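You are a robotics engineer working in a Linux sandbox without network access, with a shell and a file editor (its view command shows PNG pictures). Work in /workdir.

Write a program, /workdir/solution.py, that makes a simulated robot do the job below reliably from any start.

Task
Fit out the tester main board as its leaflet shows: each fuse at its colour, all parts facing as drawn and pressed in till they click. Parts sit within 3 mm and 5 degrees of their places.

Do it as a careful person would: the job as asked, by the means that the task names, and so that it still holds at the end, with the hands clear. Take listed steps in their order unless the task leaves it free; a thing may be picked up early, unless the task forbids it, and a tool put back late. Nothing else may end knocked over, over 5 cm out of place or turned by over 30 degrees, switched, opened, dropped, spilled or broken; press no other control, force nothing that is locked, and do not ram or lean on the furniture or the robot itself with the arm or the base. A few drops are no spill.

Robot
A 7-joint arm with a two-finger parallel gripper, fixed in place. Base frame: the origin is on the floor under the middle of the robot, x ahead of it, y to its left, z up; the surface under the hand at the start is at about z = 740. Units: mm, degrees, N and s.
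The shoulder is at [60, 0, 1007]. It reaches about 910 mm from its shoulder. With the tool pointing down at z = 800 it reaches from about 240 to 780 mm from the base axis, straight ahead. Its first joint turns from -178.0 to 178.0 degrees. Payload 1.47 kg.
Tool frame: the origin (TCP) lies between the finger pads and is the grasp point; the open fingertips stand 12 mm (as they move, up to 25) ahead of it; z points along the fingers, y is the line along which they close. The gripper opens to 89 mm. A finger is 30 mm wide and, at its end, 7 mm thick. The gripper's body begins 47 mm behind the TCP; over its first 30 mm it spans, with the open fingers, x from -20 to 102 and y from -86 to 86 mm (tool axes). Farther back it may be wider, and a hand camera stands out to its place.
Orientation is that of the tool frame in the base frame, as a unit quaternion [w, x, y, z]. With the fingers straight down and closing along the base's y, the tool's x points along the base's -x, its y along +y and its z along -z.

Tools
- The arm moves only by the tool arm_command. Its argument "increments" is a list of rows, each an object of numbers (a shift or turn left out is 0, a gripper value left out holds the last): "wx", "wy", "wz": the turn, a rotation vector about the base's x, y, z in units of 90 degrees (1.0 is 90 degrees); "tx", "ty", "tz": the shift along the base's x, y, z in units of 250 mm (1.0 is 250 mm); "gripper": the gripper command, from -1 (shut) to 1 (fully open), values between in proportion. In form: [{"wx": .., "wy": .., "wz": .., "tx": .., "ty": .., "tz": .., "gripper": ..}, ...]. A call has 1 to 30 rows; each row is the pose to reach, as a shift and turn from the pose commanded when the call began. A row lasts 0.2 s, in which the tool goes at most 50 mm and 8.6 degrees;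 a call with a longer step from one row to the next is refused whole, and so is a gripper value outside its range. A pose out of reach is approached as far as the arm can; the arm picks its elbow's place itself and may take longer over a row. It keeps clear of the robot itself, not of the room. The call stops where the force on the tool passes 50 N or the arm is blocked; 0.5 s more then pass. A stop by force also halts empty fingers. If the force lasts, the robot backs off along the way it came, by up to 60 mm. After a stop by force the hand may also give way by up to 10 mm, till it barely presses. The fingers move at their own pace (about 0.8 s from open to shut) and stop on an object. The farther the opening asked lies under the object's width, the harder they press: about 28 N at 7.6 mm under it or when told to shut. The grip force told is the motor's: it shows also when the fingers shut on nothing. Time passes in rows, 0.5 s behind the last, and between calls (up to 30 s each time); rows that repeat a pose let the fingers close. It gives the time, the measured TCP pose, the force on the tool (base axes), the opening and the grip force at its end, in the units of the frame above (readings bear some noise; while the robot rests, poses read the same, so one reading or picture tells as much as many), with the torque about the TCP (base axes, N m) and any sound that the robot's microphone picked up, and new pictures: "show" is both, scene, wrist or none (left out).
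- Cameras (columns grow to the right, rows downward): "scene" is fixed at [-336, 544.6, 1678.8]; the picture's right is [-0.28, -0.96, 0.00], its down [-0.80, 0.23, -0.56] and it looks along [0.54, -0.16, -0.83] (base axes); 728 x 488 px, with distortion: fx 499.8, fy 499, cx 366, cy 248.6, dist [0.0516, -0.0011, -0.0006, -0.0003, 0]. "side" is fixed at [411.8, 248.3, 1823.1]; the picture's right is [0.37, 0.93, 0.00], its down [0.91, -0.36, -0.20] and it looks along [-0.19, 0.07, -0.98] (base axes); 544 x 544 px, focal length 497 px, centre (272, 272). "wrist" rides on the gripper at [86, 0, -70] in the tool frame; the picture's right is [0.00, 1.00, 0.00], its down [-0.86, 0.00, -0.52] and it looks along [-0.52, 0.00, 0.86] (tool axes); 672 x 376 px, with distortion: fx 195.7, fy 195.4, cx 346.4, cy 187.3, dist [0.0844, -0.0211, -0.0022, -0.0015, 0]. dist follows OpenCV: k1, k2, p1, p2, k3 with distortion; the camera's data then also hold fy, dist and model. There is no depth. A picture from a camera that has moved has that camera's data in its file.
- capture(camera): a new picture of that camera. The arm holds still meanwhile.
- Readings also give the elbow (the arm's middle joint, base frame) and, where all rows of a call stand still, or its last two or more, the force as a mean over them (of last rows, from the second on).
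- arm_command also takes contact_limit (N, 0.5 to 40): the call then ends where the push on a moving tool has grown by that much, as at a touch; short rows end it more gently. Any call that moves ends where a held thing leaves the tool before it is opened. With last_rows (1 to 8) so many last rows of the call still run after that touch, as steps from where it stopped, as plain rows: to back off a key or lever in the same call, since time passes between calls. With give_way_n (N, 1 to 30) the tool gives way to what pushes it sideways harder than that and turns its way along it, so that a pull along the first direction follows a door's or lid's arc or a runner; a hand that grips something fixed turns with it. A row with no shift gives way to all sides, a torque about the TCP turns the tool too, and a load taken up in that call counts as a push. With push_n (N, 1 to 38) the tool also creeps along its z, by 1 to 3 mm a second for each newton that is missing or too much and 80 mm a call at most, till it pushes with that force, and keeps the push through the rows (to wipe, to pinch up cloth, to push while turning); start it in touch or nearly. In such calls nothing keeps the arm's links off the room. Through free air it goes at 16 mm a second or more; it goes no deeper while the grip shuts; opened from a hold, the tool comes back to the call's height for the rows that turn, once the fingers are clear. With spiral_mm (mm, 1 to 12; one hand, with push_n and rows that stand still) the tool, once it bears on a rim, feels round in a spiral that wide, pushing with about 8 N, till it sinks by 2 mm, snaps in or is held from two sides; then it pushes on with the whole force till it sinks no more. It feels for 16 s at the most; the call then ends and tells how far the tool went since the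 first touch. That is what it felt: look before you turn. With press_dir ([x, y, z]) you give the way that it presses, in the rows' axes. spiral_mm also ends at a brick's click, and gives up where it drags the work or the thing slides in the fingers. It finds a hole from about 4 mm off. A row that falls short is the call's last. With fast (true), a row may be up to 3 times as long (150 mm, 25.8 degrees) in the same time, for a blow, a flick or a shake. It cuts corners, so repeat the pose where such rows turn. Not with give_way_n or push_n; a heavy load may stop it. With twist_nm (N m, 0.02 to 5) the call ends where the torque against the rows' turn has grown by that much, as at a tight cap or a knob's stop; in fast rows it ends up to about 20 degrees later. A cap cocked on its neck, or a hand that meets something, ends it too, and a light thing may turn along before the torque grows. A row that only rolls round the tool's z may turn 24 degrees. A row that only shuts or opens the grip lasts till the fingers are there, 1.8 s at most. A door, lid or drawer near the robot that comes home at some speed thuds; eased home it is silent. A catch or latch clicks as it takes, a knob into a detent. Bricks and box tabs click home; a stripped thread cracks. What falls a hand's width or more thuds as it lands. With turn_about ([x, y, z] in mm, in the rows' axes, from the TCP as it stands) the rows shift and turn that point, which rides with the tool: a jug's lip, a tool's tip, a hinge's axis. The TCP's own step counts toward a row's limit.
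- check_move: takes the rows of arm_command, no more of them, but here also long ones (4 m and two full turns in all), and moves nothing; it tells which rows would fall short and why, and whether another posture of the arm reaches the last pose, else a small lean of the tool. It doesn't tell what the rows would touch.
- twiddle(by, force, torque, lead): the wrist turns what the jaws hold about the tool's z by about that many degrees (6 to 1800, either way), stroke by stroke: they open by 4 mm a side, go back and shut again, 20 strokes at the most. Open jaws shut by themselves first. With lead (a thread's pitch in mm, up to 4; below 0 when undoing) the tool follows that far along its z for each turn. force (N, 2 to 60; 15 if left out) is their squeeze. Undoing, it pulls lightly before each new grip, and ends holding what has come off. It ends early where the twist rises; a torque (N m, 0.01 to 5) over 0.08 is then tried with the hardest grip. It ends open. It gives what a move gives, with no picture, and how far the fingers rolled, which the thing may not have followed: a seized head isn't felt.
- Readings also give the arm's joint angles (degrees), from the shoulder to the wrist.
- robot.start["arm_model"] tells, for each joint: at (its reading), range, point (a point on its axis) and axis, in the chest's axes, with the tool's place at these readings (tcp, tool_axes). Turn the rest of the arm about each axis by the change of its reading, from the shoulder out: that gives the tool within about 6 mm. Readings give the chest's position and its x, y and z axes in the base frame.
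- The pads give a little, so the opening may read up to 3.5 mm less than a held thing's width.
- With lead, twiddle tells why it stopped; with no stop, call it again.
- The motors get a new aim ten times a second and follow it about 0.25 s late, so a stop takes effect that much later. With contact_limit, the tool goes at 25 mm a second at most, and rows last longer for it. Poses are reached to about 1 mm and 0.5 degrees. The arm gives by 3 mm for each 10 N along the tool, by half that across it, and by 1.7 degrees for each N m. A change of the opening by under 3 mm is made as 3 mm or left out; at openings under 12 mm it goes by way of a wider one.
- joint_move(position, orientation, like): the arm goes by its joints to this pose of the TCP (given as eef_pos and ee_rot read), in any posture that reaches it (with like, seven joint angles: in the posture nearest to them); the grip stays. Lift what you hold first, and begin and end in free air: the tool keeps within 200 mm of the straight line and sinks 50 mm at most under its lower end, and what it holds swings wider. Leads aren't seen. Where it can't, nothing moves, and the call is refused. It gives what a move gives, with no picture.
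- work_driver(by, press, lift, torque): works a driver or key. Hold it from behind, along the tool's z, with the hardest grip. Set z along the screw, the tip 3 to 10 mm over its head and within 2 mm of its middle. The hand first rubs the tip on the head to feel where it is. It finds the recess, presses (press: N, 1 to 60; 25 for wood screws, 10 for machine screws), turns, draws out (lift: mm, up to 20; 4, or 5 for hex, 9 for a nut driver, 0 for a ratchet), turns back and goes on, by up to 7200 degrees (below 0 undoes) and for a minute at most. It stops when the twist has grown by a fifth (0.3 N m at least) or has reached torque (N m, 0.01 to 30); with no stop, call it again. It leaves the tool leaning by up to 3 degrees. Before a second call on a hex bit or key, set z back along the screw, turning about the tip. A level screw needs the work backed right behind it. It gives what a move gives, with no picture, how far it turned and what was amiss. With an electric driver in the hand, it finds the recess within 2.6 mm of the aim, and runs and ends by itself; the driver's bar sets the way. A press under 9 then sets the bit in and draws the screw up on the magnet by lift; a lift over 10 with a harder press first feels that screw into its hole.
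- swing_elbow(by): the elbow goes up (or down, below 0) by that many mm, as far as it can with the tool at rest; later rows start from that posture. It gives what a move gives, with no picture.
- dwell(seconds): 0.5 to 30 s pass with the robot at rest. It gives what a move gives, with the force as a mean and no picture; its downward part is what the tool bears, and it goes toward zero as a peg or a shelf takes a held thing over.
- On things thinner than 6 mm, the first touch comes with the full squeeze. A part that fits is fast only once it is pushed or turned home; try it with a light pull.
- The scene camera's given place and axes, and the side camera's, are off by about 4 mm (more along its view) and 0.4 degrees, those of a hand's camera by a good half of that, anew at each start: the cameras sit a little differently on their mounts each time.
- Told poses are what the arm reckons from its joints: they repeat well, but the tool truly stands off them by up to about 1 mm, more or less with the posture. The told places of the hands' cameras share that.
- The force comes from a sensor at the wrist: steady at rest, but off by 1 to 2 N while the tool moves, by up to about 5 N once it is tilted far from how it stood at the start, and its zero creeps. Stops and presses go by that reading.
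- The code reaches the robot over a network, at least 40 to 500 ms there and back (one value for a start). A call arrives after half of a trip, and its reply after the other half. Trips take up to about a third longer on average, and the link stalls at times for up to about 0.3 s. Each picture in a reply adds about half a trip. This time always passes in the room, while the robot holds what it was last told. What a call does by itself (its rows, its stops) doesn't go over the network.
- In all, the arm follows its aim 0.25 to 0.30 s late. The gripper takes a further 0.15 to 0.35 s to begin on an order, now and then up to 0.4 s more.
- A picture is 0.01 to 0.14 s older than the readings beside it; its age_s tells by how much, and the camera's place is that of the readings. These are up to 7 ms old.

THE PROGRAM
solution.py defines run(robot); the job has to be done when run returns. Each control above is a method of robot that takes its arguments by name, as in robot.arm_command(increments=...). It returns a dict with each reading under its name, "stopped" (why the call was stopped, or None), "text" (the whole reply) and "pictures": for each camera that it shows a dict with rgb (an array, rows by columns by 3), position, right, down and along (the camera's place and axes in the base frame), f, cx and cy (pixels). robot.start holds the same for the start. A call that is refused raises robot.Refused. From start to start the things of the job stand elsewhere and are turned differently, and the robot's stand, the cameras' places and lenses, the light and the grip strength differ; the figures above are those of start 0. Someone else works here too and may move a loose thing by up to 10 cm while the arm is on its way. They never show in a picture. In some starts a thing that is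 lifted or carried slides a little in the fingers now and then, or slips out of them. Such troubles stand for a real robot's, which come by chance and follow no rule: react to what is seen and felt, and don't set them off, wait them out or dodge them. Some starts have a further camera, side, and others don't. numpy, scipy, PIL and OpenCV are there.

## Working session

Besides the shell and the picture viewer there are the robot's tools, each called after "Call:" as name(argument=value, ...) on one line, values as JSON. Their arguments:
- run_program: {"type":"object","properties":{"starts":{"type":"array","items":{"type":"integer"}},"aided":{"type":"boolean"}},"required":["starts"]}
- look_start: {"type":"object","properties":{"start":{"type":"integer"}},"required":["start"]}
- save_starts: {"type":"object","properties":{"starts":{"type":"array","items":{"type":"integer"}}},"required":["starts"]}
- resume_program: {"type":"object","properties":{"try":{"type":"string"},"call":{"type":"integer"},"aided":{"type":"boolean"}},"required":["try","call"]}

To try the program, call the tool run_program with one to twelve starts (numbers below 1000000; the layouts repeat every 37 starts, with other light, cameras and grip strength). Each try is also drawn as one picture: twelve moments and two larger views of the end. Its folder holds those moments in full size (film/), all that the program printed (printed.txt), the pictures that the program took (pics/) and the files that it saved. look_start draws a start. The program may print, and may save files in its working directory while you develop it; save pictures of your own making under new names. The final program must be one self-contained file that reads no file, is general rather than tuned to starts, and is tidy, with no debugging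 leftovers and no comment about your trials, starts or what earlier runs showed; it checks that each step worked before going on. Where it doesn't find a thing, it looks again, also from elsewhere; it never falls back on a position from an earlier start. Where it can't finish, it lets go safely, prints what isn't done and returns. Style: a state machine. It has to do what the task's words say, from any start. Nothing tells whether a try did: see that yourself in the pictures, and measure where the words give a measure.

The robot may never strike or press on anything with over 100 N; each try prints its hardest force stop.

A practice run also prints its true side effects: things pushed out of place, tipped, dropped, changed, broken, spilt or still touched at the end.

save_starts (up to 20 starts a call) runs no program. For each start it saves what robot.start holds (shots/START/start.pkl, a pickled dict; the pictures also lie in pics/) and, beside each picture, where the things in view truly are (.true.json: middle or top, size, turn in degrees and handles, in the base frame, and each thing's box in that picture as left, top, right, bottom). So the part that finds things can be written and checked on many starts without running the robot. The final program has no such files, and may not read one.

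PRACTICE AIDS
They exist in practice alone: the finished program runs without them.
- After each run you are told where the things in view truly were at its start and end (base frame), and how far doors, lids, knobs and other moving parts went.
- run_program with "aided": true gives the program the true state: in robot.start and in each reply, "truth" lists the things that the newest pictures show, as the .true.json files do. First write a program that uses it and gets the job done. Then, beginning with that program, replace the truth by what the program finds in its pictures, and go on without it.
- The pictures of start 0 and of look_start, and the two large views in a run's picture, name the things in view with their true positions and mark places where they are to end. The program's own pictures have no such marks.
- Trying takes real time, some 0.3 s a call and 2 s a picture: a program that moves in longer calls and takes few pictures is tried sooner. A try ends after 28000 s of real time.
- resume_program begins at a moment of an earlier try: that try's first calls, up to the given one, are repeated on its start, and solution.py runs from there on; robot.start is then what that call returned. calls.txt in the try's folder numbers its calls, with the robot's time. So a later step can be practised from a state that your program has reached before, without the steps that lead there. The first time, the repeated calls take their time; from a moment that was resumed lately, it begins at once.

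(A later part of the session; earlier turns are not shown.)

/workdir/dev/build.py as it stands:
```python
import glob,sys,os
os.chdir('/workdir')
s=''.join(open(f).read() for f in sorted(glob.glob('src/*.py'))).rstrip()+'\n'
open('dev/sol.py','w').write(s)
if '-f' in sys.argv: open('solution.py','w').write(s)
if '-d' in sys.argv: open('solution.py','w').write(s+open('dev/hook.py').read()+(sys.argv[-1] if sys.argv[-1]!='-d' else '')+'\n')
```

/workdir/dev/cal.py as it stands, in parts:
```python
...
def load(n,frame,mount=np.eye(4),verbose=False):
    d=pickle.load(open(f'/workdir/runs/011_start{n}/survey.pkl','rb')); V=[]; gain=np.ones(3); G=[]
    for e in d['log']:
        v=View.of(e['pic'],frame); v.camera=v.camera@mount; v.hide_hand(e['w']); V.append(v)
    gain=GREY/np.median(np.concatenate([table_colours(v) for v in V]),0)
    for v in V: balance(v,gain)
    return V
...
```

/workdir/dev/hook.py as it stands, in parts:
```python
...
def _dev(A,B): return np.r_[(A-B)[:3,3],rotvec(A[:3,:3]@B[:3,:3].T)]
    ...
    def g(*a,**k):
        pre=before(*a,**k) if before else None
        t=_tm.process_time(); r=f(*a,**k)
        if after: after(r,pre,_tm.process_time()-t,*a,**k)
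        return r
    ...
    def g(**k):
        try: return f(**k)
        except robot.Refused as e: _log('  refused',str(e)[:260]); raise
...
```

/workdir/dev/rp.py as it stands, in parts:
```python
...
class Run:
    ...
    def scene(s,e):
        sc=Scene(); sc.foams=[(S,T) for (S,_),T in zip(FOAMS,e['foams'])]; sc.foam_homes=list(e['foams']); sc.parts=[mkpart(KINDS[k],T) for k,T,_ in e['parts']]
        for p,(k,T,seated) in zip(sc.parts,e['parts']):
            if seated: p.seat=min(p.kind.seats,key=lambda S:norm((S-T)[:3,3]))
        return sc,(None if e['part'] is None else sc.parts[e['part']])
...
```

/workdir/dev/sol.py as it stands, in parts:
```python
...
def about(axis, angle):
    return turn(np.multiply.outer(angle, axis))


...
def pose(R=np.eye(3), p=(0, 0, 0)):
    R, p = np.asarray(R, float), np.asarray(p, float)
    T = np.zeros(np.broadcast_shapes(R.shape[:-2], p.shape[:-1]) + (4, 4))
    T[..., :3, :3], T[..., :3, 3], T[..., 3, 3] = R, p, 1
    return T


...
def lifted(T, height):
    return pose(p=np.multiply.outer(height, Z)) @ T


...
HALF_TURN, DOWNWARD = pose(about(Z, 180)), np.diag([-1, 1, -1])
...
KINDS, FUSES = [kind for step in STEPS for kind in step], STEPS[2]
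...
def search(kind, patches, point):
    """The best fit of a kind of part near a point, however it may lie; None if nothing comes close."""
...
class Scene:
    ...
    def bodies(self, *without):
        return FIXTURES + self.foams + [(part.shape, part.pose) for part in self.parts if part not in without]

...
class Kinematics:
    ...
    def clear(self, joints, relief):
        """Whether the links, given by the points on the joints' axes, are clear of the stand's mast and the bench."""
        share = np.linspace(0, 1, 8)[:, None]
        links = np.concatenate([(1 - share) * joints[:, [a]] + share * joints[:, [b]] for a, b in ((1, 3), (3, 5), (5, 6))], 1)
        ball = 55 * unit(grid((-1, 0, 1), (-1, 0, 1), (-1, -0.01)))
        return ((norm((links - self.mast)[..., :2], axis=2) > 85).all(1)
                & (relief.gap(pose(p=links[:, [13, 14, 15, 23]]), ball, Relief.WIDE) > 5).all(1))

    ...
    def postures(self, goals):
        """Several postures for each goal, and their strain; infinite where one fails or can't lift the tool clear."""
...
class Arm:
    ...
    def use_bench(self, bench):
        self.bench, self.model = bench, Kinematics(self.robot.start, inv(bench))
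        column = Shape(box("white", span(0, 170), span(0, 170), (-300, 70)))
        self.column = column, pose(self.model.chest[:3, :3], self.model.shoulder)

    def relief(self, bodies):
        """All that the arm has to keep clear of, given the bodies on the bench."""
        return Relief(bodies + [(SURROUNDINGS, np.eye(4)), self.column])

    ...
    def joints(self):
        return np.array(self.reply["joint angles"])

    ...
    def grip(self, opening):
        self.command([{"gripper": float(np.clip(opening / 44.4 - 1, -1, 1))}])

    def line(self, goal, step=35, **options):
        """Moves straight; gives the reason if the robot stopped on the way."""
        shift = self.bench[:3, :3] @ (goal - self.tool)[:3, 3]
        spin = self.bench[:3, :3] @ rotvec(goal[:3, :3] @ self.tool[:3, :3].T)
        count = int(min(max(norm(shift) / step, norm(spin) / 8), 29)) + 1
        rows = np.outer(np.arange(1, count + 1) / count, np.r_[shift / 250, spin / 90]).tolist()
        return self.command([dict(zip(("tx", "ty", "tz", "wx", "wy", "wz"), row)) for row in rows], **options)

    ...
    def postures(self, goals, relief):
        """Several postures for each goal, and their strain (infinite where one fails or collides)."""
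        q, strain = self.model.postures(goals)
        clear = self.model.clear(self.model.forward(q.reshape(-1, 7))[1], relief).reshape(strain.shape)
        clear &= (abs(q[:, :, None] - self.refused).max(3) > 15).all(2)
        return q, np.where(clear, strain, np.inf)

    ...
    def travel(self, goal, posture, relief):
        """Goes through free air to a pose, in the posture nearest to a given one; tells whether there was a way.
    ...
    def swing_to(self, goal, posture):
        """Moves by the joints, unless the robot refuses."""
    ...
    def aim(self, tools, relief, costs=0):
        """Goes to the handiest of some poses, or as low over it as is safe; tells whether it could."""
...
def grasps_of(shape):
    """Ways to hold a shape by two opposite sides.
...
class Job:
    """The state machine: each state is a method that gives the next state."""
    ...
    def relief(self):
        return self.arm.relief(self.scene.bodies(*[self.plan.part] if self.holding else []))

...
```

View /tmp/a.png

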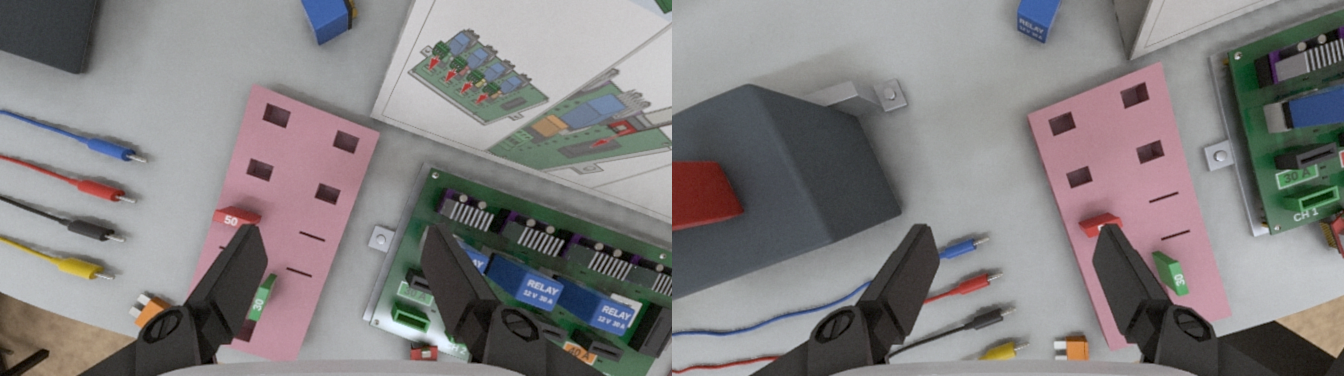

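```bash
cd /workdir
python3 dev/lg.py 040_start85 | grep -v "push False 13\|^  wait" | cut -c1-165 | head -90
```

```text
===== 040_start85
SURVEY 19 parts 17 cpu32 missing [] mount [3.5,0.1,-0.1,0.1,0,0.2]
[87s] PLAN relay [-88,55,22] up[-0.0,0.0,1.0] x h18 +14 2>0 s2.8 park[160,-125]up[0,0,1] cpu1 q 2.83 l 46
  EXAMINE [-88,55,21.5] [20, 21, 22] cpu1 dropped []
    [0.6,-1.3,0.2,-1.9,-0.9,1.8] relay [-88,54,21.8] [0,0,1] q 3.40 l 45
[132s] PLAN relay [-88,54,22] up[0.0,0.0,1.0] x h18 +14 0>0 s2.8 park[160,-125]up[0,0,1] cpu0 q 3.40 l 45
  LIFT 11.30 [5,0,-0,-5,0,5,-5,-0]
  PULL
  TROUBLE the part slipped out of the fingers [-91,58,79] w 0.00  [74,38,0,85,-1,57,34]
  !! stop 1: the held thing left the tool; the commanded pose is now the measured one [] [-91,57,80] w 0.00 F [0,-0.2,0.2] [74,38,0,85,-1,57,34]
  EXAMINE [-91,58,0] [24, 25, 26] cpu1 dropped []
    new relay [-88,53,26.3] [0.1,0.1,1] q 3.34 l 56
[390s] PLAN load module [115,-46,14] up[0.0,-0.0,1.0] y h12 +14 0>0 s2.5 IN -52 cpu0 q 3.13 l 896
[443s] PLAN relay [-88,53,26] up[0.1,0.1,1.0] x h18 +14 -6>0 s2.3 park[160,-125]up[0,0,1] cpu1
  !! stop 2: the force on the tool passed its limit at 50 N (the readings are from after the st [] [-91,52,58] w 27.90 F [0.1,-0.7,0.7] [72,38,5,91,-12,49,-140]
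  LIFT 11.10 [-5,-0,0,5,-0,-5,5,0]
  PULL
  !! stop 1: the force on the tool passed its limit at 50 N (the readings are from after the st [] [-91,53,60] w 27.90 F [0.5,2.4,-6] [71,38,6,90,-12,51,-141]
  !! stop 3: the force on the tool passed its limit at 50 N (the readings are from after the st [] [-92,55,63] w 27.90 F [-0.7,-1.9,-1.7] [71,38,6,89,-13,52,-140]
  !! stop 3: the force on the tool passed its limit at 50 N (the readings are from after the st [] [-92,56,64] w 27.90 F [-0.9,-0.5,-4.5] [71,38,6,89,-13,51,-140]
  !! stop 3: the force on the tool passed its limit at 50 N (the readings are from after the st [] [-91,58,65] w 27.90 F [0.1,0,0.2] [71,38,6,90,-14,50,-139]
  !! stop 3: the force on the tool passed its limit at 50 N (the readings are from after the st [] [-92,58,65] w 27.90 F [-1,-2.9,-5.7] [71,38,6,90,-14,50,-139]
  !! stop 3: the force on the tool passed its limit at 50 N (the readings are from after the st [] [-92,60,67] w 27.90 F [0.1,-0.7,-4.6] [72,37,6,90,-14,50,-139]
  TROUBLE the part slipped out of the fingers [-91,63,73] w 0.00 stop 2: the force on the tool passed its limit at 50 N (the readings are from af [71,37,6,91,-15,49,
  !! stop 2: the held thing left the tool; the commanded pose is now the measured one [] [-92,60,77] w 0.00 F [0,-0.1,0.3] [71,36,6,90,-14,50,-139]
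  EXAMINE [-91,63,0] [30, 31, 32] cpu1 dropped []
    new relay [-88,54,26.6] [0.1,0.1,1] q 3.49 l 67
[526s] PLAN relay [-88,54,27] up[0.1,0.1,1.0] y h18 +14 -6>0 s2.1 park[160,-125]up[0,0,1] cpu1
  !! stop 2: the force on the tool passed its limit at 50 N (the readings are from after the st [] [-94,51,63] w 22.00 F [0.3,-0.9,-0.4] [75,37,1,91,-8,50,-52]
  LIFT 11.10 [-5,-0,0,5,-0,-5,5,0]
  PULL
  !! stop 3: the force on the tool passed its limit at 50 N (the readings are from after the st [] [-95,50,65] w 22.00 F [-2.8,-2.6,-4.9] [74,37,2,91,-9,50,-52]
  TROUBLE the part slipped out of the fingers [-97,57,74] w 0.00 stop 2: the force on the tool passed its limit at 50 N (the readings are from af [74,36,2,90,-9,50,-
  EXAMINE [-97,57,0] [34, 35, 36] cpu1 dropped []
    new relay [-86,59,23.7] [-0,0,1] q 3.22 l 43
[579s] PLAN relay [-86,59,24] up[-0.0,0.0,1.0] y h18 +14 0>0 s1.9 park[160,-125]up[0,0,1] cpu0
  LIFT 11.40 [0,5,-0,-5,-5,-0,5,0]
  PULL
  TROUBLE the part slipped out of the fingers [-87,62,71] w 0.00 the force on the tool passed its limit at 50 N (the readings are from after the stop); the [75,42,-2
  !! stop 1: the held thing left the tool; the commanded pose is now the measured one [] [-87,63,76] w 0.00 F [0.4,-0.5,0.7] [75,42,-2,80,2,61,117]
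  EXAMINE [-87,62,0] [38, 39, 40] cpu1 dropped []
    new relay [-87,59,24.1] [0,-0.1,1] q 3.61 l 39
SURVEY 19 parts 17 cpu14 missing [] mount [3.5,0.1,-0.1,0.1,0,0.2]
[867s] PLAN relay [-87,59,24] up[0.0,-0.1,1.0] y h20 +14 28>30 s0.6 park[160,-125]up[0,0,1] cpu1
  !! stop 2: the force on the tool passed its limit at 50 N (the readings are from after the st [] [-76,62,53] w 22.00 F [2.3,0.7,0.5] [56,39,10,94,29,47,-89]
  LIFT 11.00 [-0,-5,0,5,-5,-0,5,0]
  PULL
  TROUBLE the part slipped out of the fingers [-83,67,90] w 0.00 stop 3: the held thing left the tool; the commanded pose is now the measured one [57,37,11,90,25,52,
  EXAMINE [-83,67,0] [61, 62, 63] cpu1 dropped []
    new relay [-91,60,26.6] [0.3,-0.1,0.9] q 3.79 l 35
[1066s] PLAN relay [-91,60,27] up[0.3,-0.1,0.9] x h19 +14 21>15 s1.0 park[160,-125]up[0,0,1] cpu1
  !! stop 2: the force on the tool passed its limit at 50 N (the readings are from after the st [] [-100,53,54] w 27.90 F [-1.5,-3.1,0.8] [84,42,-4,84,-21,58,45]
  LIFT 10.90 [-5,-0,0,5,-0,-5,5,0]
  PULL
  !! stop 3: the force on the tool passed its limit at 50 N (the readings are from after the st [] [-99,50,57] w 27.90 F [-4.1,-4.8,-4.8] [84,42,-4,85,-22,57,45]
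  TROUBLE the part slipped out of the fingers [-103,48,82] w 0.00  [84,40,-3,83,-20,62,43]
  !! stop 1: the held thing left the tool; the commanded pose is now the measured one [] [-103,48,83] w 0.00 F [-0.3,-0.3,0.5] [84,40,-3,83,-20,62,43]
  EXAMINE [-103,48,0] [65, 66, 67] cpu1 dropped []
    new relay [-82,66,21.6] [-0,-0,1] q 3.30 l 54
[1167s] PLAN relay [-82,66,22] up[-0.0,-0.0,1.0] y h18 +14 -28>-30 s0.8 park[160,-125]up[0,0,1] cpu1
  inhand 69 [8.2,-0.2,12,0,11.4,-0] c 2.59 e 0.50 a 772 w 22.00 [0.7,0.7,3,2.6]
  replan relay [-83,66,22] up[-0.0,-0.0,1.0] y h18 +14 -39>-41 s0.6 park[160,-125]up[0,0,1]
[1201s] PLAN load module [352,143,1] up[-0.0,-0.0,1.0] x h15 +14 7>8 s3.7 IN -108 cpu0 q 2.86 l 1491
  inhand 72 [-1.6,-1.1,1.3,-0,0.3,-0] c 1.70 e 0.62 a 896 w 30.00 [2.2,1.5,3.1,3.1]
[1254s] PLAN load module [155,10,2] up[0.1,-0.1,1.0] x h11 +14 9>8 s3.3 IN 4 cpu0 q 2.20 l 464
  TROUBLE the part slipped out of the fingers [124,24.9,139] w 0.00 the held thing left the tool; the commanded pose is now the measured one [55,18,2,106,-8,61,76]
  EXAMINE [124,24.9,0] [74, 75, 76] cpu1 dropped []
    new load module [246,-52,15.9] [-0.7,0.6,0.5] q 2.54 l 38
(1 fine)
[1335s] PLAN load module [246,-52,16] up[-0.7,0.6,0.5] y h5 +8 38>-38 s-4.4 park[330,-125]up[0,0,1] cpu1
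  EXAMINE [246,-52,15.9] [79, 80, 81] cpu1 dropped []
    [-6.1,3.3,2.9,17.9,48,-9.1] load module [240,-49,14.9] [-1,0,-0.1] q 1.89 l 418
[1349s] PLAN load module [240,-49,15] up[-1.0,0.0,-0.1] y h7 +14 -41>53 s-3.5 park[330,-125]up[0,0,1] cpu0
  confirm 82 True [-2.6,2.6,5.9] q [1.4,1.8] a 603
[1359s] PLAN load module [238,-46,15] up[-1.0,0.0,-0.1] y h7 +14 -41>53 s-3.2 park[330,-125]up[0,0,1] cpu0
  confirm 83 False [0,0,-0] q [1.4,1.4] a 609
  EXAMINE [238,-46,14.9] [84, 85, 86] cpu1 dropped [('load module', [238.0, -47.0, 18.0], (1.9))]
    new load module [238,-48,20.5] [0,0,1] q 3.25 l 1026
(7 fine)
[1655s] PLAN relay [-159,72,3] up[0.5,0.9,-0.0] z h7 +14 7>38 s-7.3 park[-101,-124]up[0,1,0] cpu7 q 3.57 l 95
  EXAMINE [-159,72,3.1] [101, 102, 103] cpu1 dropped []
    [0.3,0.4,-0.8,-0.2,-0.4,-0.3] relay [-159,72,2.3] [0.5,0.9,-0] q 3.60 l 365
(7 fine)
[1925s] PLAN red fuse [-365,-34,-10] up[-0.0,-1.0,0.0] x h7 +14 42>-45 s-2.0 IN -52 cpu0 q 3.64 l 2697
  push False 6 from [-0.5,-0,13.9] to [0.9,-1.2,11.4,-0.2,-0.1,0.2] 4s Fmax [0.6,-2.5,6.2]
  push False 6 from [-0.4,1.3,14.3] to [-0.5,1.1,12.9,0.3,-0.2,0] 4s Fmax [0.8,-1.4,6.4]
[1987s] PLAN terminal block [42,-143,-7] up[0.0,1.0,-0.0] x h10 +14 -38>52 s-1.5 park[40,-130]up[0,0,1] cpu1 q 3.94 l 699
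  swing False [106,26,-16,107,-28,89,146] [77,-19,6,159,-62,32,-73] []
(8 fine)
[2301s] PLAN controller [-255,-112,9] up[0.0,0.0,1.0] x h13 +14 0>0 s4.0 IN 113 cpu1 q 3.53 l 1919
```

```bash
cd /workdir; python3 dev/lg.py 040_start78 040_start75 | grep -v "push False 13\|^  wait\|swing False" | cut -c1-160
```

```text
===== 040_start78
(1 fine)
SURVEY 19 parts 17 cpu19 missing [] mount [0.6,2.7,-4.1,-0.2,-0.1,0]
[98s] PLAN relay [-22,34,20] up[-0.0,0.0,1.0] x h18 +14 0>0 s2.9 park[160,-125]up[0,0,1] cpu1 q 4.15 l 41
  EXAMINE [-21.6,34,20] [20, 21, 22] cpu1 dropped []
    [0.1,-0.1,0.6,0,0,-0.1] relay [-21.5,34,20.6] [-0,-0,1] q 3.95 l 45
(4 fine)
[272s] PLAN load module [351,117,0] up[-0.0,0.0,1.0] x h15 +14 8>8 s3.7 IN 4 cpu1 q 2.61 l 1413
(2 fine)
[394s] PLAN load module [105,-130,0] up[0.0,0.0,1.0] x h15 +14 8>8 s3.4 IN 60 cpu0
(5 fine)
[651s] PLAN relay [-351,79,-3] up[-0.0,1.0,-0.0] SKEW x h18 +14 30>30 s-6.6 park[-349,-114]up[0,1,0] cpu3 q 4.36 l 356
  PUT_ASIDE
  PUT_ASIDE done 0.00
  EXAMINE [-355,-125,-3.2] [48, 49, 50] cpu0 dropped []
    [0.4,4.2,-0,0,0,-3.7] relay [-355,-120,-3.2] [0,1,-0] q 4.52 l 790
(3 fine)
SURVEY 19 parts 17 cpu11 missing [] mount [0.6,2.7,-4.1,-0.2,-0.1,0]
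(1 fine)
SURVEY 19 parts 17 cpu9 missing [] mount [0.6,2.7,-4.1,-0.2,-0.1,0]
[1008s] PLAN relay [-298,156,-4] up[0.0,1.0,-0.0] SKEW x h18 +14 22>22 s-7.0 park[-349,-114]up[0,1,0] cpu2 q 4.24 l 336
  PUT_ASIDE
  PUT_ASIDE done 0.00
  EXAMINE [-355,-125,-3.2] [94, 95, 96] cpu0 dropped []
    [-1,3.4,0,0,0,-1.5] relay [-356,-121,-3.2] [-0,1,-0] q 4.58 l 719
(2 fine)
[1160s] PLAN green fuse [-223,-52,10] up[0.0,0.0,1.0] x h12 +14 0>0 s3.7 IN -108 cpu1 q 3.83 l 1865
  ease left 1.58 [-1.2,-0,1] F [-0.5,1.3,-0.3]
  push False 6 from [0.3,-0,14.7] to [0.3,0.2,11.1,-0.1,-0,0.2] 6s Fmax [0.8,-2.1,6.8]
  push False 6 from [0.3,0.9,13.9] to [0.1,0.8,11.8,-0.1,0.1,0.1] 6s Fmax [2,-3.2,7.2]
(1 fine)
[1267s] PLAN yellow fuse [-153,61,-9] up[0.0,-1.0,-0.0] x h8 +14 1>-3 s-2.9 park[164,-123]up[0,-1,0] cpu0 q 4.01 l 2821
  TROUBLE the yellow fuse does not come up [-165,56,25.9] w 29.20 stop 3ed by as much as was asked; the commanded pos [78,45,-3,82,1,52,107]
  ease left 34.92 [0.3,-0,35] F [-1.6,0,-0.3] stop 1
  EXAMINE [-165,56,0] [106, 107, 108] cpu1 dropped []
    new yellow fuse [-149,59,-7] [-0,-1,-0.1] q 3.96 l 2810
  EXAMINE [-149,61,-9.4] [109, 110, 111] cpu0 dropped []
    [0.1,0,0,0.2,-0,0.2] yellow fuse [-149,59,-7] [-0,-1,-0.1] q 3.95 l 3126
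[1330s] PLAN yellow fuse [-149,59,-7] up[-0.0,-1.0,-0.1] x h8 +14 1>11 s0.2 park[160,-129]up[0,-1,0] cpu0
  LIFT 13.80 [-5,-0,0,5,-0,-5,5,0]
  PULL
  PULL done 0.00
  PUT_ASIDE
  PUT_ASIDE done 0.00
  ease left 27.29 [-0.3,0.4,27.3] F [-1,0.8,0.4] stop 2
  TROUBLE something is in the way of the yellow fuse [160,-110,39] w 29.20 stop 2ed by as much as was asked; the commanded pos [46,-0,-0,156,-2,14,2]
  ease left 27.40 [0.1,0.4,27.4] F [-1.2,0.7,0.3] stop 2
  EXAMINE [-150,60,-7] [113, 114, 115] cpu0 dropped []
    [-9.6,-2.6,-4.3,-1.2,10.5,-1.9] yellow fuse [-159,57,-10.5] [0,-1,0.1] q 2.94 l 2681
  EXAMINE [160,-129,-10.8] [116, 117, 118] cpu1 dropped []
[1417s] PLAN red fuse [-155,-125,-11] up[0.0,-1.0,0.1] x h6 +14 42>-45 s-3.7 IN -52 cpu0
[1456s] PLAN red fuse [160,-125,-11] up[0.0,-1.0,0.1] x h6 +14 49>-38 s-2.1 IN -52 cpu0
[1505s] PLAN yellow fuse [-159,57,-11] up[0.0,-1.0,0.1] x h6 +14 -27>60 s-4.5 IN 4 cpu0
  confirm 123 True [-2.6,-0.8,-1.1] q [3.9,3.8] a 655
===== 040_start75
SURVEY 19 parts 17 cpu20 missing [] mount [0.4,-0.8,-4.2,0,0.3,-0.1]
[81s] PLAN terminal block [145,-10,6] up[0.4,0.9,0.1] x h13 +14 21>0 s-0.7 park[180,-131]up[0,1,0] cpu1 q 4.27 l 693
  ease left 5.79 [-0.5,-0.4,5.8] F [0,-0.3,1.1] stop 5
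(2 fine)
[199s] PLAN load module [371,14,0] up[0.0,-0.0,1.0] x h15 +14 7>8 s2.9 IN -108 cpu0 q 2.90 l 1069
[246s] PLAN load module [167,42,0] up[-0.0,-0.0,1.0] x h11 +14 7>8 s3.4 IN 4 cpu0 q 2.85 l 1103
(6 fine)
[513s] PLAN relay [-334,-83,-3] up[-0.0,1.0,-0.0] x h0 +0 20>20 s-7.4 DRAG park[-364,-96]up[0,1,0] cpu3 q 4.20 l 471
  confirm 42 False [0,0,0] q [3.6,3.7] a 1070
  EXAMINE [-334,-83,-3.2] [43, 44, 45] cpu2 dropped []
    [0,0,0,-0,0,-0.1] relay [-334,-83,-3.2] [0,1,-0] q 4.30 l 476
    [0.3,0,1,0.9,0,-0.2] red fuse [-340,-125,-9.6] [-0,1,0] q 3.96 l 3084
[535s] PLAN relay [-334,-83,-3] up[0.0,1.0,-0.0] x h0 +0 20>20 s-7.4 DRAG park[-364,-96]up[0,1,0] cpu3 q 4.30 l 476
  confirm 46 False [0,0,0] q [4,3.8] a 800
  EXAMINE [-364,-83,-3.2] [47, 48, 49] cpu1 dropped []
    [0.8,-0.4,0,-0.1,-0.1,0.9] relay [-363,-83,-3.2] [0,1,-0] q 4.45 l 925
    [-0.1,0,0.2,-0.2,0.2,0.1] red fuse [-340,-125,-9.4] [-0,1,0] q 4.11 l 3205
(3 fine)
[676s] PLAN relay [-252,149,-3] up[0.0,1.0,-0.0] SKEW x h13 +4 37>37 s-10.0 park[-116,-124]up[0,1,0] cpu1 q 4.17 l 410
  PUT_ASIDE
  PUT_ASIDE done 0.00
  EXAMINE [-105,-130,-3.2] [57, 58, 59] cpu1 dropped []
    [6.4,-1.9,-0,0,-0,15.9] relay [-97,-129,-3.2] [0,1,-0] q 2.90 l 118
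[719s] PLAN relay [-97,-129,-3] up[0.0,1.0,-0.0] x h16 +14 -38>52 s0.4 park[-95,-130]up[0,0,1] cpu0
  confirm 60 True [0.1,-4.7,14.2] q [3.7,4.6] a 1008
(3 fine)
[832s] PLAN orange fuse [-275,-47,11] up[-0.0,-0.0,1.0] x h12 +14 0>0 s3.6 IN 60 cpu0 q 3.95 l 1680
  HANG
  TROUBLE the part slipped out of the fingers [-273,-46,51] w 0.00  [77,49,4,72,-4,59,-60]
  !! stop 1: the held thing left the tool; the commanded pose is now the measured one [] [-273,-46,52] w 0.00 F [0.1,0,0.1] [77,49,4,72,-4,59,-60]
  EXAMINE [-273,-46,0] [68, 69, 70] cpu1 dropped []
    new orange fuse [-249,-41,18.5] [-0,-0,1] q 3.95 l 2152
  EXAMINE [-272,-47,47] [71, 72, 73] cpu0 dropped []
    [-0.2,-0.3,-0,-0.9,0.4,0.1] orange fuse [-249,-42,18.4] [-0,-0,1] q 3.94 l 2412
(1 fine)
[933s] PLAN orange fuse [-249,-42,18] up[-0.0,-0.0,1.0] x h12 +14 -6>-8 s3.3 IN 60 cpu1
  HANG
  TROUBLE the part slipped out of the fingers [-279,-46,51] w 0.00  [79,49,-0,73,8,57,113]
  !! stop 1: the held thing left the tool; the commanded pose is now the measured one [] [-279,-46,52] w 0.00 F [0,0.3,0.3] [79,49,-0,73,8,57,114]
  EXAMINE [-279,-46,0] [77, 78, 79] cpu2 dropped []
    new orange fuse [-254,-48,18.6] [-0,-0,1] q 4.19 l 2047
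  EXAMINE [-278,-46,47] [80, 81, 82] cpu1 dropped []
    [-0.1,-0,0.1,0.1,-0.3,0] orange fuse [-254,-48,18.7] [-0,-0,1] q 4.10 l 2350
[1008s] PLAN orange fuse [-254,-48,19] up[-0.0,-0.0,1.0] x h11 +14 17>15 s2.0 IN 60 cpu1
  HANG
  HANG done 318.60
  TROUBLE stopped while lifting [-285,-42,79] w 29.20  [87,73,-6,23,-7,94,122]
  ease left 15.60 [-0.1,0.4,15.6] F [-0.3,0.1,0.7] stop 4
  EXAMINE [-255,-48,18.7] [84, 85, 86] cpu2 dropped []
    [5.1,0.2,-4.1,19.2,-83,1.4] orange fuse [-254,-49,10.5] [0,-1,0.1] q 4.38 l 2487
  EXAMINE [60,-20,14.7] [87, 88, 89] cpu0 dropped []
  EXAMINE [-285,-41,47] [90, 91, 92] cpu2 dropped []
    [-0,0.1,0.1,-0,-0,-0.1] orange fuse [-254,-49,10.6] [0,-1,0.1] q 4.54 l 3949
SURVEY 19 parts 17 cpu6 missing [] mount [0.4,-0.8,-4.2,0,0.3,-0.1]
[1486s] PLAN red fuse [-105,-130,-11] up[0.0,1.0,0.1] x h7 +14 42>-45 s-2.8 IN -52 cpu1
[1542s] PLAN green fuse [-197,-153,-9] up[-0.0,-1.0,0.0] z h5 +14 3>3 s-5.2 park[-142,-134]up[0,-1,0] cpu0 q 3.66 l 2650
  WIDTH 22.30 33.90
  PUT_ASIDE
  PUT_ASIDE done 0.00
  EXAMINE [-130,-130,-10.5] [115, 116, 117] cpu3 dropped []
    [-9.7,5.4,0,0,-0,-4.6] green fuse [-140,-125,-10.5] [-0,-1,0.1] q 3.53 l 3129
(1 fine)
[1633s] PLAN orange fuse [-254,-49,11] up[0.0,-1.0,0.1] x h6 +14 -27>60 s-5.7 IN 60 cpu0
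(3 fine)
[1788s] PLAN terminal block [122,-137,-6] up[-0.0,1.0,0.0] x h15 +14 1>0 s-2.7 park[157,-130]up[0,1,0] cpu1 q 4.52 l 796
  ease left 5.87 [0.5,-0.5,5.8] F [-0.9,0.5,1.8] stop 5
(3 fine)
[1906s] PLAN terminal block [180,-125,-7] up[0.0,1.0,0.0] x h10 +14 -30>60 s-1.1 park[110,-130]up[0,0,1] cpu1
  ease left 2.38 [-0,0.3,2.4] F [-0.8,0.8,1.4] stop 5
(2 fine)
END 2052.10 pictures 146 cpu 105.25 troubles 3
```

```bash
cd /workdir; cat > /tmp/t11.py <<'E'
def run(robot):
    import pickle
    j=Job(robot); a=j.arm; B=pickle.load(open('/workdir/dev/scenes.pkl','rb'))[14][1]; a.use_bench(B)
    rel=a.relief(j.scene.bodies()); a.grip(29)
    f=FUSES[2]; G=grasps_of(f.shape); G=G[(G['span']>25)&(G['span']<32)&(G['hold']>5.5)]
    T=f.seats[0]@G['pose']; lean=np.degrees(np.arctan2(-T[:,1,2],-T[:,2,2]))
    home=pose(about(Z,-90)@DOWNWARD,(-300,-100,130))
    def jm(T,q):
        t=a.reply['time']; ok=a.swing_to(T,q); print('   swing',ok,q.round().astype(int).tolist(),a.joints.round().astype(int).tolist(),round(a.reply['time']-t)); return ok
    for want in (-23,-30,-38,-45):
        k=np.flatnonzero((abs(lean-want)<2)&(T[:,1,0]<0)); k=k[G['pose'][k,1,3].argmin()]; g=lifted(T[k],22); print('LEAN',want,g[:3,3].round())
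        for off in ((0,80,50),(0,0,50),(0,0,15)):
            a.aim(home[None],rel)
            top=pose(p=off)@g; q,st=a.postures(top[None],rel); q=q[0,st[0].argmin()]; print('  off',off,st.min().round(1))
            if not np.isfinite(st.min()): continue
            if a.travel(top,q,rel) if off[2]>20 else jm(top,q):
                print('   at',a.joints.round().astype(int).tolist())
                s=a.line(lifted(g,12),20); s2=a.line(g,6); print('   line',s,s2,_dev(a.tool,g).round(1).tolist(),a.joints.round().astype(int).tolist(),[l[:150] for l in a.reply['text'].split('\n') if 'short' in l or 'reach' in l])
                a.line(lifted(g,12),20); a.line(top,20); print('   back',_dev(a.tool,top).round(1).tolist())
            else: print('   no way',q.round().astype(int).tolist(),a.joints.round().astype(int).tolist())
_J.clear()
E
python3 dev/build.py -d "$(cat /tmp/t11.py)"
```

```text
(no output)
```

Call:
run_program(starts=[14])

```text
start 14: the program ran to its end; ended at 97 s after 54 calls; force stops 0; side effects: none; picture: runs/041_start14/film.png
truly, at the start (base frame, mm): load module middle [296.0, -300.0, 754.0], turned 57.0 degrees; load module middle [297.0, -198.0, 754.0], turned -10.0 degrees; load module middle [298.0, -144.0, 754.0], turned 46.0 degrees; load module middle [563.0, -266.0, 754.0], turned -103.0 degrees; blue relay middle [338.0, 124.0, 760.0], turned -86.0 degrees; blue relay middle [549.0, 261.0, 751.0], turned 6.0 degrees; blue relay middle [352.0, -14.0, 765.0], turned -177.0 degrees; blue relay middle [315.0, 370.0, 751.0], turned 117.0 degrees; green blade fuse middle [383.0, 243.0, 765.0], turned -90.0 degrees; red blade fuse middle [420.0, 307.0, 765.0], turned -90.0 degrees; yellow blade fuse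 middle [497.0, 195.0, 744.0], turned -38.0 degrees; orange blade fuse middle [583.0, 349.0, 744.0], turned 167.0 degrees; green terminal block middle [361.0, -352.0, 747.0], turned -122.0 degrees; green terminal block middle [272.0, -46.0, 747.0], turned 153.0 degrees; green terminal block middle [519.0, -141.0, 747.0], turned 93.0 degrees; green terminal block middle [280.0, -238.0, 747.0], turned 4.0 degrees
truly, at the end (base frame, mm): load module middle [296.0, -300.0, 754.0], turned 57.0 degrees; load module middle [297.0, -198.0, 754.0], turned -10.0 degrees; load module middle [298.0, -144.0, 754.0], turned 46.0 degrees; load module middle [563.0, -266.0, 754.0], turned -103.0 degrees; blue relay middle [338.0, 124.0, 760.0], turned -86.0 degrees; blue relay middle [549.0, 261.0, 751.0], turned 6.0 degrees; blue relay middle [352.0, -14.0, 765.0], turned -177.0 degrees; blue relay middle [315.0, 370.0, 751.0], turned 117.0 degrees; green blade fuse middle [383.0, 243.0, 765.0], turned -90.0 degrees; red blade fuse middle [420.0, 307.0, 765.0], turned -90.0 degrees; yellow blade fuse middle [497.0, 195.0, 744.0], turned -38.0 degrees; orange blade fuse middle [583.0, 349.0, 744.0], turned 167.0 degrees; green terminal block middle [361.0, -352.0, 747.0], turned -122.0 degrees; green terminal block middle [272.0, -46.0, 747.0], turned 153.0 degrees; green terminal block middle [519.0, -141.0, 747.0], turned 93.0 degrees; green terminal block middle [280.0, -238.0, 747.0], turned 4.0 degrees
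LEAN -23 [  4. -42.  63.]
  off (0, 80, 50) 1.0
   at [36, -14, -39, 156, -31, 14, -154]
   line None None [-0.0, 0.7, -0.5, -0.0, -0.1, 0.0] [16, -16, -27, 170, -54, 3, -138] []
   back [0.0, 0.3, 0.3, -0.1, -0.1, -0.1]
  off (0, 0, 50) inf
  off (0, 0, 15) inf
LEAN -30 [  4. -43.  65.]
  off (0, 80, 50) 1.0
   at [15, -13, -21, 161, -38, 2, -149]
   line None None [-0.6, 0.7, 0.1, 0.1, -0.2, -0.2] [-35, -16, 26, 176, -42, -16, -144] []
   back [-0.6, -0.1, -0.3, -0.1, 0.2, 0.1]
  off (0, 0, 50) inf
  off (0, 0, 15) inf
LEAN -38 [  4. -45.  61.]
  off (0, 80, 50) 2.4
   at [35, -9, -45, 149, -123, -1, -68]
   line None None [0.6, 0.3, -0.3, 0.1, -0.0, 0.1] [44, -20, -56, 164, -142, 12, -56] []
   back [-0.3, 0.2, -0.2, -0.3, 0.4, -0.2]
  off (0, 0, 50) inf
  off (0, 0, 15) 2.4
   swing True [27, -19, -37, 163, -142, 6, -52] [26, -19, -36, 163, -143, 6, -51] 4
   at [26, -19, -36, 163, -143, 6, -51]
   line None None [-0.4, -0.4, -0.4, -0.1, 0.3, 0.1] [35, -16, -44, 162, -150, 8, -42] []
   back [0.1, 0.6, 1.1, 0.1, -0.2, 0.1]
LEAN -45 [  4. -46.  61.]
  off (0, 80, 50) 2.5
   at [40, -13, -44, 151, -152, 8, -36]
   line None None [-0.4, 0.3, -0.1, 0.2, -0.0, 0.1] [38, -21, -45, 168, -160, 19, -34] []
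   back [-0.1, -0.3, -0.3, -0.3, -0.0, 0.1]
  off (0, 0, 50) 2.6
   at [18, -30, -30, 168, -142, 7, -54]
   line None None [-0.4, -0.7, -0.1, 0.0, -0.3, -0.0] [38, -22, -46, 168, -158, 19, -36] []
   back [-0.3, 0.8, 0.9, 0.2, -0.1, 0.0]
  off (0, 0, 15) inf
```

```bash
cd /workdir/dev; export OMP_NUM_THREADS=1 OPENBLAS_NUM_THREADS=1; grep -n -A14 "3747s\|3970s" ../runs/040_start94/log.txt | cut -c1-170 | grep -v "^--"; python3 rp.py h 040_start94 180 181 194 195
```

```text
182:[3747s] PLAN terminal block [90,-130,0] up[0.0,0.0,1.0] x h16 +14 0>0 s4.3 IN -108 cpu1
183-  confirm 179 True [-1.1,-0.4,-0] q [4.7,4.7] a 731
184-  inhand 180 [-3.1,0.6,2.9,-0,0.9,-0] c 2.51 e 0.50 a 810 w 30.80 [3.2,2.8,4.1,3.7]
185-  replan terminal block [89,-130,0] up[0.0,0.0,1.0] x h16 +14 -1>-1 s4.3 IN -108
186-  inhand 181 [-0,-0.2,-0,0,0,0] c 2.55 e 0.48 a 810 w 30.80 [4.1,3.6,4.1]
187-  push False 30 from [-0,0.3,5.9] to [-0.3,-1.5,-4.4,-0.1,-0.3,-0.2] 20s Fmax [0.5,-2.4,28.5] 
188-  PRESS False 32 from [-0.1,0.8,8.3] to [-0,0.8,-4.7,0,0,0] 8s Fmax [-0,-0,0.1] 
189-  EXAMINE [-108,-58,16.4] [182, 183, 184] cpu2 dropped [('terminal block', [-107.0, -58.0, 16.0], np.float64(0.6))]
190-    [1.4,-4.8,-0.3,-1.8,-23.2,-0.5] controller [-74,-110,-1.8] [-0.3,-0,1] q 2.93 l 2067
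191-    new terminal block [-115,-105,-6.8] [-0,1,0] q 4.23 l 717
192-[3841s] PLAN terminal block [344,-91,-7] up[-0.0,1.0,-0.0] x h10 +14 -30>60 s-1.5 park[270,-130]up[0,0,1] cpu1 q 4.35 l 725
193-  confirm 185 True [0.3,0,-0.1] q [4.4,4.4] a 766
194-  inhand 186 [-0.2,0.1,-0.2,0,0,0] c 2.32 e 0.64 a 558 w 30.80 [3.5,2.9,3.5]
195-[3877s] PLAN terminal block [270,-130,0] up[0.0,0.0,1.0] x h16 +14 0>0 s4.3 IN -108 cpu1
196-  confirm 187 True [0.7,-0.3,0.1] q [4.7,4.7] a 731
206:[3970s] PLAN terminal block [115,-130,0] up[0.0,0.0,1.0] x h16 +14 0>0 s4.3 IN -52 cpu1
207-  confirm 193 True [0.6,-0.1,0.2] q [3.7,3.7] a 729
208-  inhand 194 [-8.3,0.6,8,-0,10.9,-0] c 2.23 e 0.38 a 824 w 30.80 [2.6,2.3,3.5,3.2]
209-  replan terminal block [116,-130,0] up[0.0,0.0,1.0] x h16 +14 -11>-11 s3.8 IN -52
210-  inhand 195 [-0,-0.3,-0,0,0,0] c 2.06 e 0.37 a 829 w 30.80 [3.3,3.2,3.5]
211-  push False 30 from [-0.1,-0.6,5.8] to [-0.3,1.1,-5.6,0.3,0.2,-0.2] 18s Fmax [0.6,-0.7,27.2] 
212-  PRESS False 32 from [0.3,0.4,8.4] to [0.2,0.3,-4.8,0,0,0] 8s Fmax [0.1,-0,-0] 
213-  EXAMINE [-52,-58,16.4] [196, 197, 198] cpu1 dropped [('terminal block', [-55.0, -53.0, 13.0], np.float64(1.3))]
214-    [0.2,0.2,0.2,0.9,-1.8,0.3] controller [-73,-109,-1.6] [-0.3,-0,0.9] q 2.91 l 1770
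215-    new terminal block [-53,-37,14.2] [0,-0.8,-0.5] q 3.87 l 119
216-[4058s] PLAN terminal block [-53,-37,14] up[0.0,-0.8,-0.5] x h11 +8 2>-30 s0.1 park[166,-125]up[0,-1,0] cpu1
217-  confirm 199 True [0.2,-0.1,-0.2] q [2.3,2.3] a 415
218-  inhand 200 [0.4,0.7,0.3,0,0,0] c 2.33 e 0.51 a 568 w 30.80 [3.2,3.1,3.2]
219-[4090s] PLAN terminal block [160,-125,-7] up[0.0,-1.0,-0.0] x h10 +14 45>-45 s-0.4 IN -52 cpu1
220-  confirm 201 True [-1.5,0.7,-0.1] q [4.3,4.3] a 810
```

View /tmp/a.png

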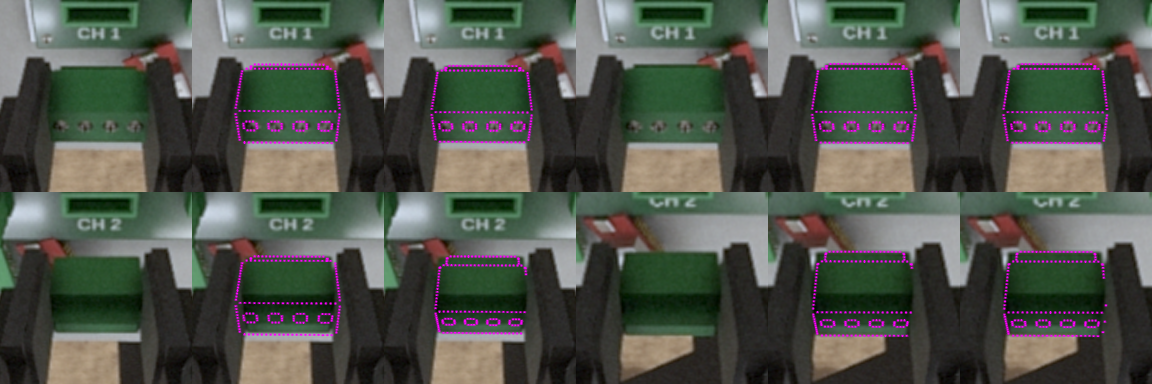

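```bash
cd /workdir; python3 - <<'E'
import glob,re
for f in sorted(glob.glob('runs/0[234]*/log.txt')):
    L=open(f).read().split('\n'); plan=''
    for i,l in enumerate(L):
        if 'PLAN' in l: plan=l
        s=l.split()
        if s and s[0]=='inhand' and f.split('/')[1][:3] in('028','039','040'):
            d=eval(s[2])
            if max(map(abs,d[:3]))>2.2 or abs(d[4])>5:
                nxt=next((x.split()[:3] for x in L[i+1:i+8] if x.split() and x.split()[0] in('push','PUT_ASIDE','TROUBLE') or 'PLAN' in x),'')
                m=re.search(r'PLAN (\w+).* ([xyz]) h(\d+) \+\d+ (\S+) \S+ (IN|park)',plan)
                print(f.split('/')[1][1:],s[1],m and ' '.join(m.groups()),s[2],'c',s[4],s[-1],' '.join(nxt[:2]))
E
```

```text
28_start41 73 orange x 9 -6>15 IN [-4.4,0.6,-0.1,0,35,0] c 2.44 [2.2,2.1,3.6] push False
28_start41 115 terminal x 11 0>0 park [-2.3,0.5,1.3,-0,1.2,0] c 2.57 [3.8,3.2,4.6] [1673s] PLAN
28_start42 25 load x 15 0>0 IN [0.1,0.6,4,0,0.3,-0] c 0.61 [1.1,0,1.9] push False
28_start47 68 relay x 18 -8>-8 IN [0.9,0.3,8.3,0,6,0] c 2.61 [2,2.1,3.9] push True
28_start48 270 relay x 18 0>0 IN [-0.2,0,7,-0,4.7,-0] c 2.53 [2.1,2.2,3.8] push True
28_start48 281 relay x 17 -30>60 park [3.7,-0.3,6.6,0,-0.5,-0] c 1.87 [1.1,1.2,2.9] [1520s] PLAN
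28_start50 54 relay x 18 -8>-8 IN [-1.1,0.1,5,0,1.2,0] c 2.28 [2.1,2.1,3.6] push True
28_start50 59 relay x 14 -30>60 park [3.7,-0.2,11.5,-0,13.8,0] c 2.45 [0.6,0.5,2.1] [808s] PLAN
39_start41 33 controller y 5 51>-29 park [0.5,0.1,5.3,-0,8.8,0] c 2.63 [2.3,2,4.7,3.6] [245s] PLAN
39_start41 96 green x 12 1>0 IN [-2.3,0.1,5.8,0,1,0] c 1.72 [1.4,1.4,3.2] push True
40_start77 45 relay x 17 45>-45 park [0.2,-0.2,7.3,-0,2.5,0] c 2.72 [2.5,2.4,3.7,3.7] [662s] PLAN
40_start80 42 load x 11 0>0 IN [-2.6,0.2,0.7,-0,-0.3,-0] c 2.18 [2.7,1.7,3.7] push False
40_start83 108 terminal x 16 0>0 IN [-1.7,0.9,4.5,-0,0.7,0] c 1.67 [2.2,1.8,3,2.8] push False
40_start85 69 relay y 18 -28>-30 park [8.2,-0.2,12,0,11.4,-0] c 2.59 [0.7,0.7,3,2.6] [1201s] PLAN
40_start88 59 relay x 17 -23>67 park [-1,0.4,5.5,0,3.1,-0] c 2.32 [1.6,1.6,3.1,2.3] [681s] PLAN
40_start88 62 relay x 18 -8>-8 IN [-0.5,1,4.9,0,1.6,0] c 2.21 [2,2,3.3] push True
40_start88 65 red x 12 1>0 IN [-2.6,0.3,5.9,0,1.9,-0] c 1.25 [1.2,1.2,2.7] push False
40_start94 65 relay x 14 45>-45 park [1.2,-0,5.9,-0,7.6,0] c 2.23 [1.9,1.9,3.2] [841s] PLAN
40_start94 180 terminal x 16 0>0 IN [-3.1,0.6,2.9,-0,0.9,-0] c 2.51 [3.2,2.8,4.1,3.7] push False
40_start94 190 terminal x 13 -29>60 park [-1.4,0.4,4.8,0,0.9,-0] c 2.15 [2.2,1.9,2.6,3.2] [3960s] PLAN
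40_start94 194 terminal x 16 0>0 IN [-8.3,0.6,8,-0,10.9,-0] c 2.23 [2.6,2.3,3.5,3.2] push False
```

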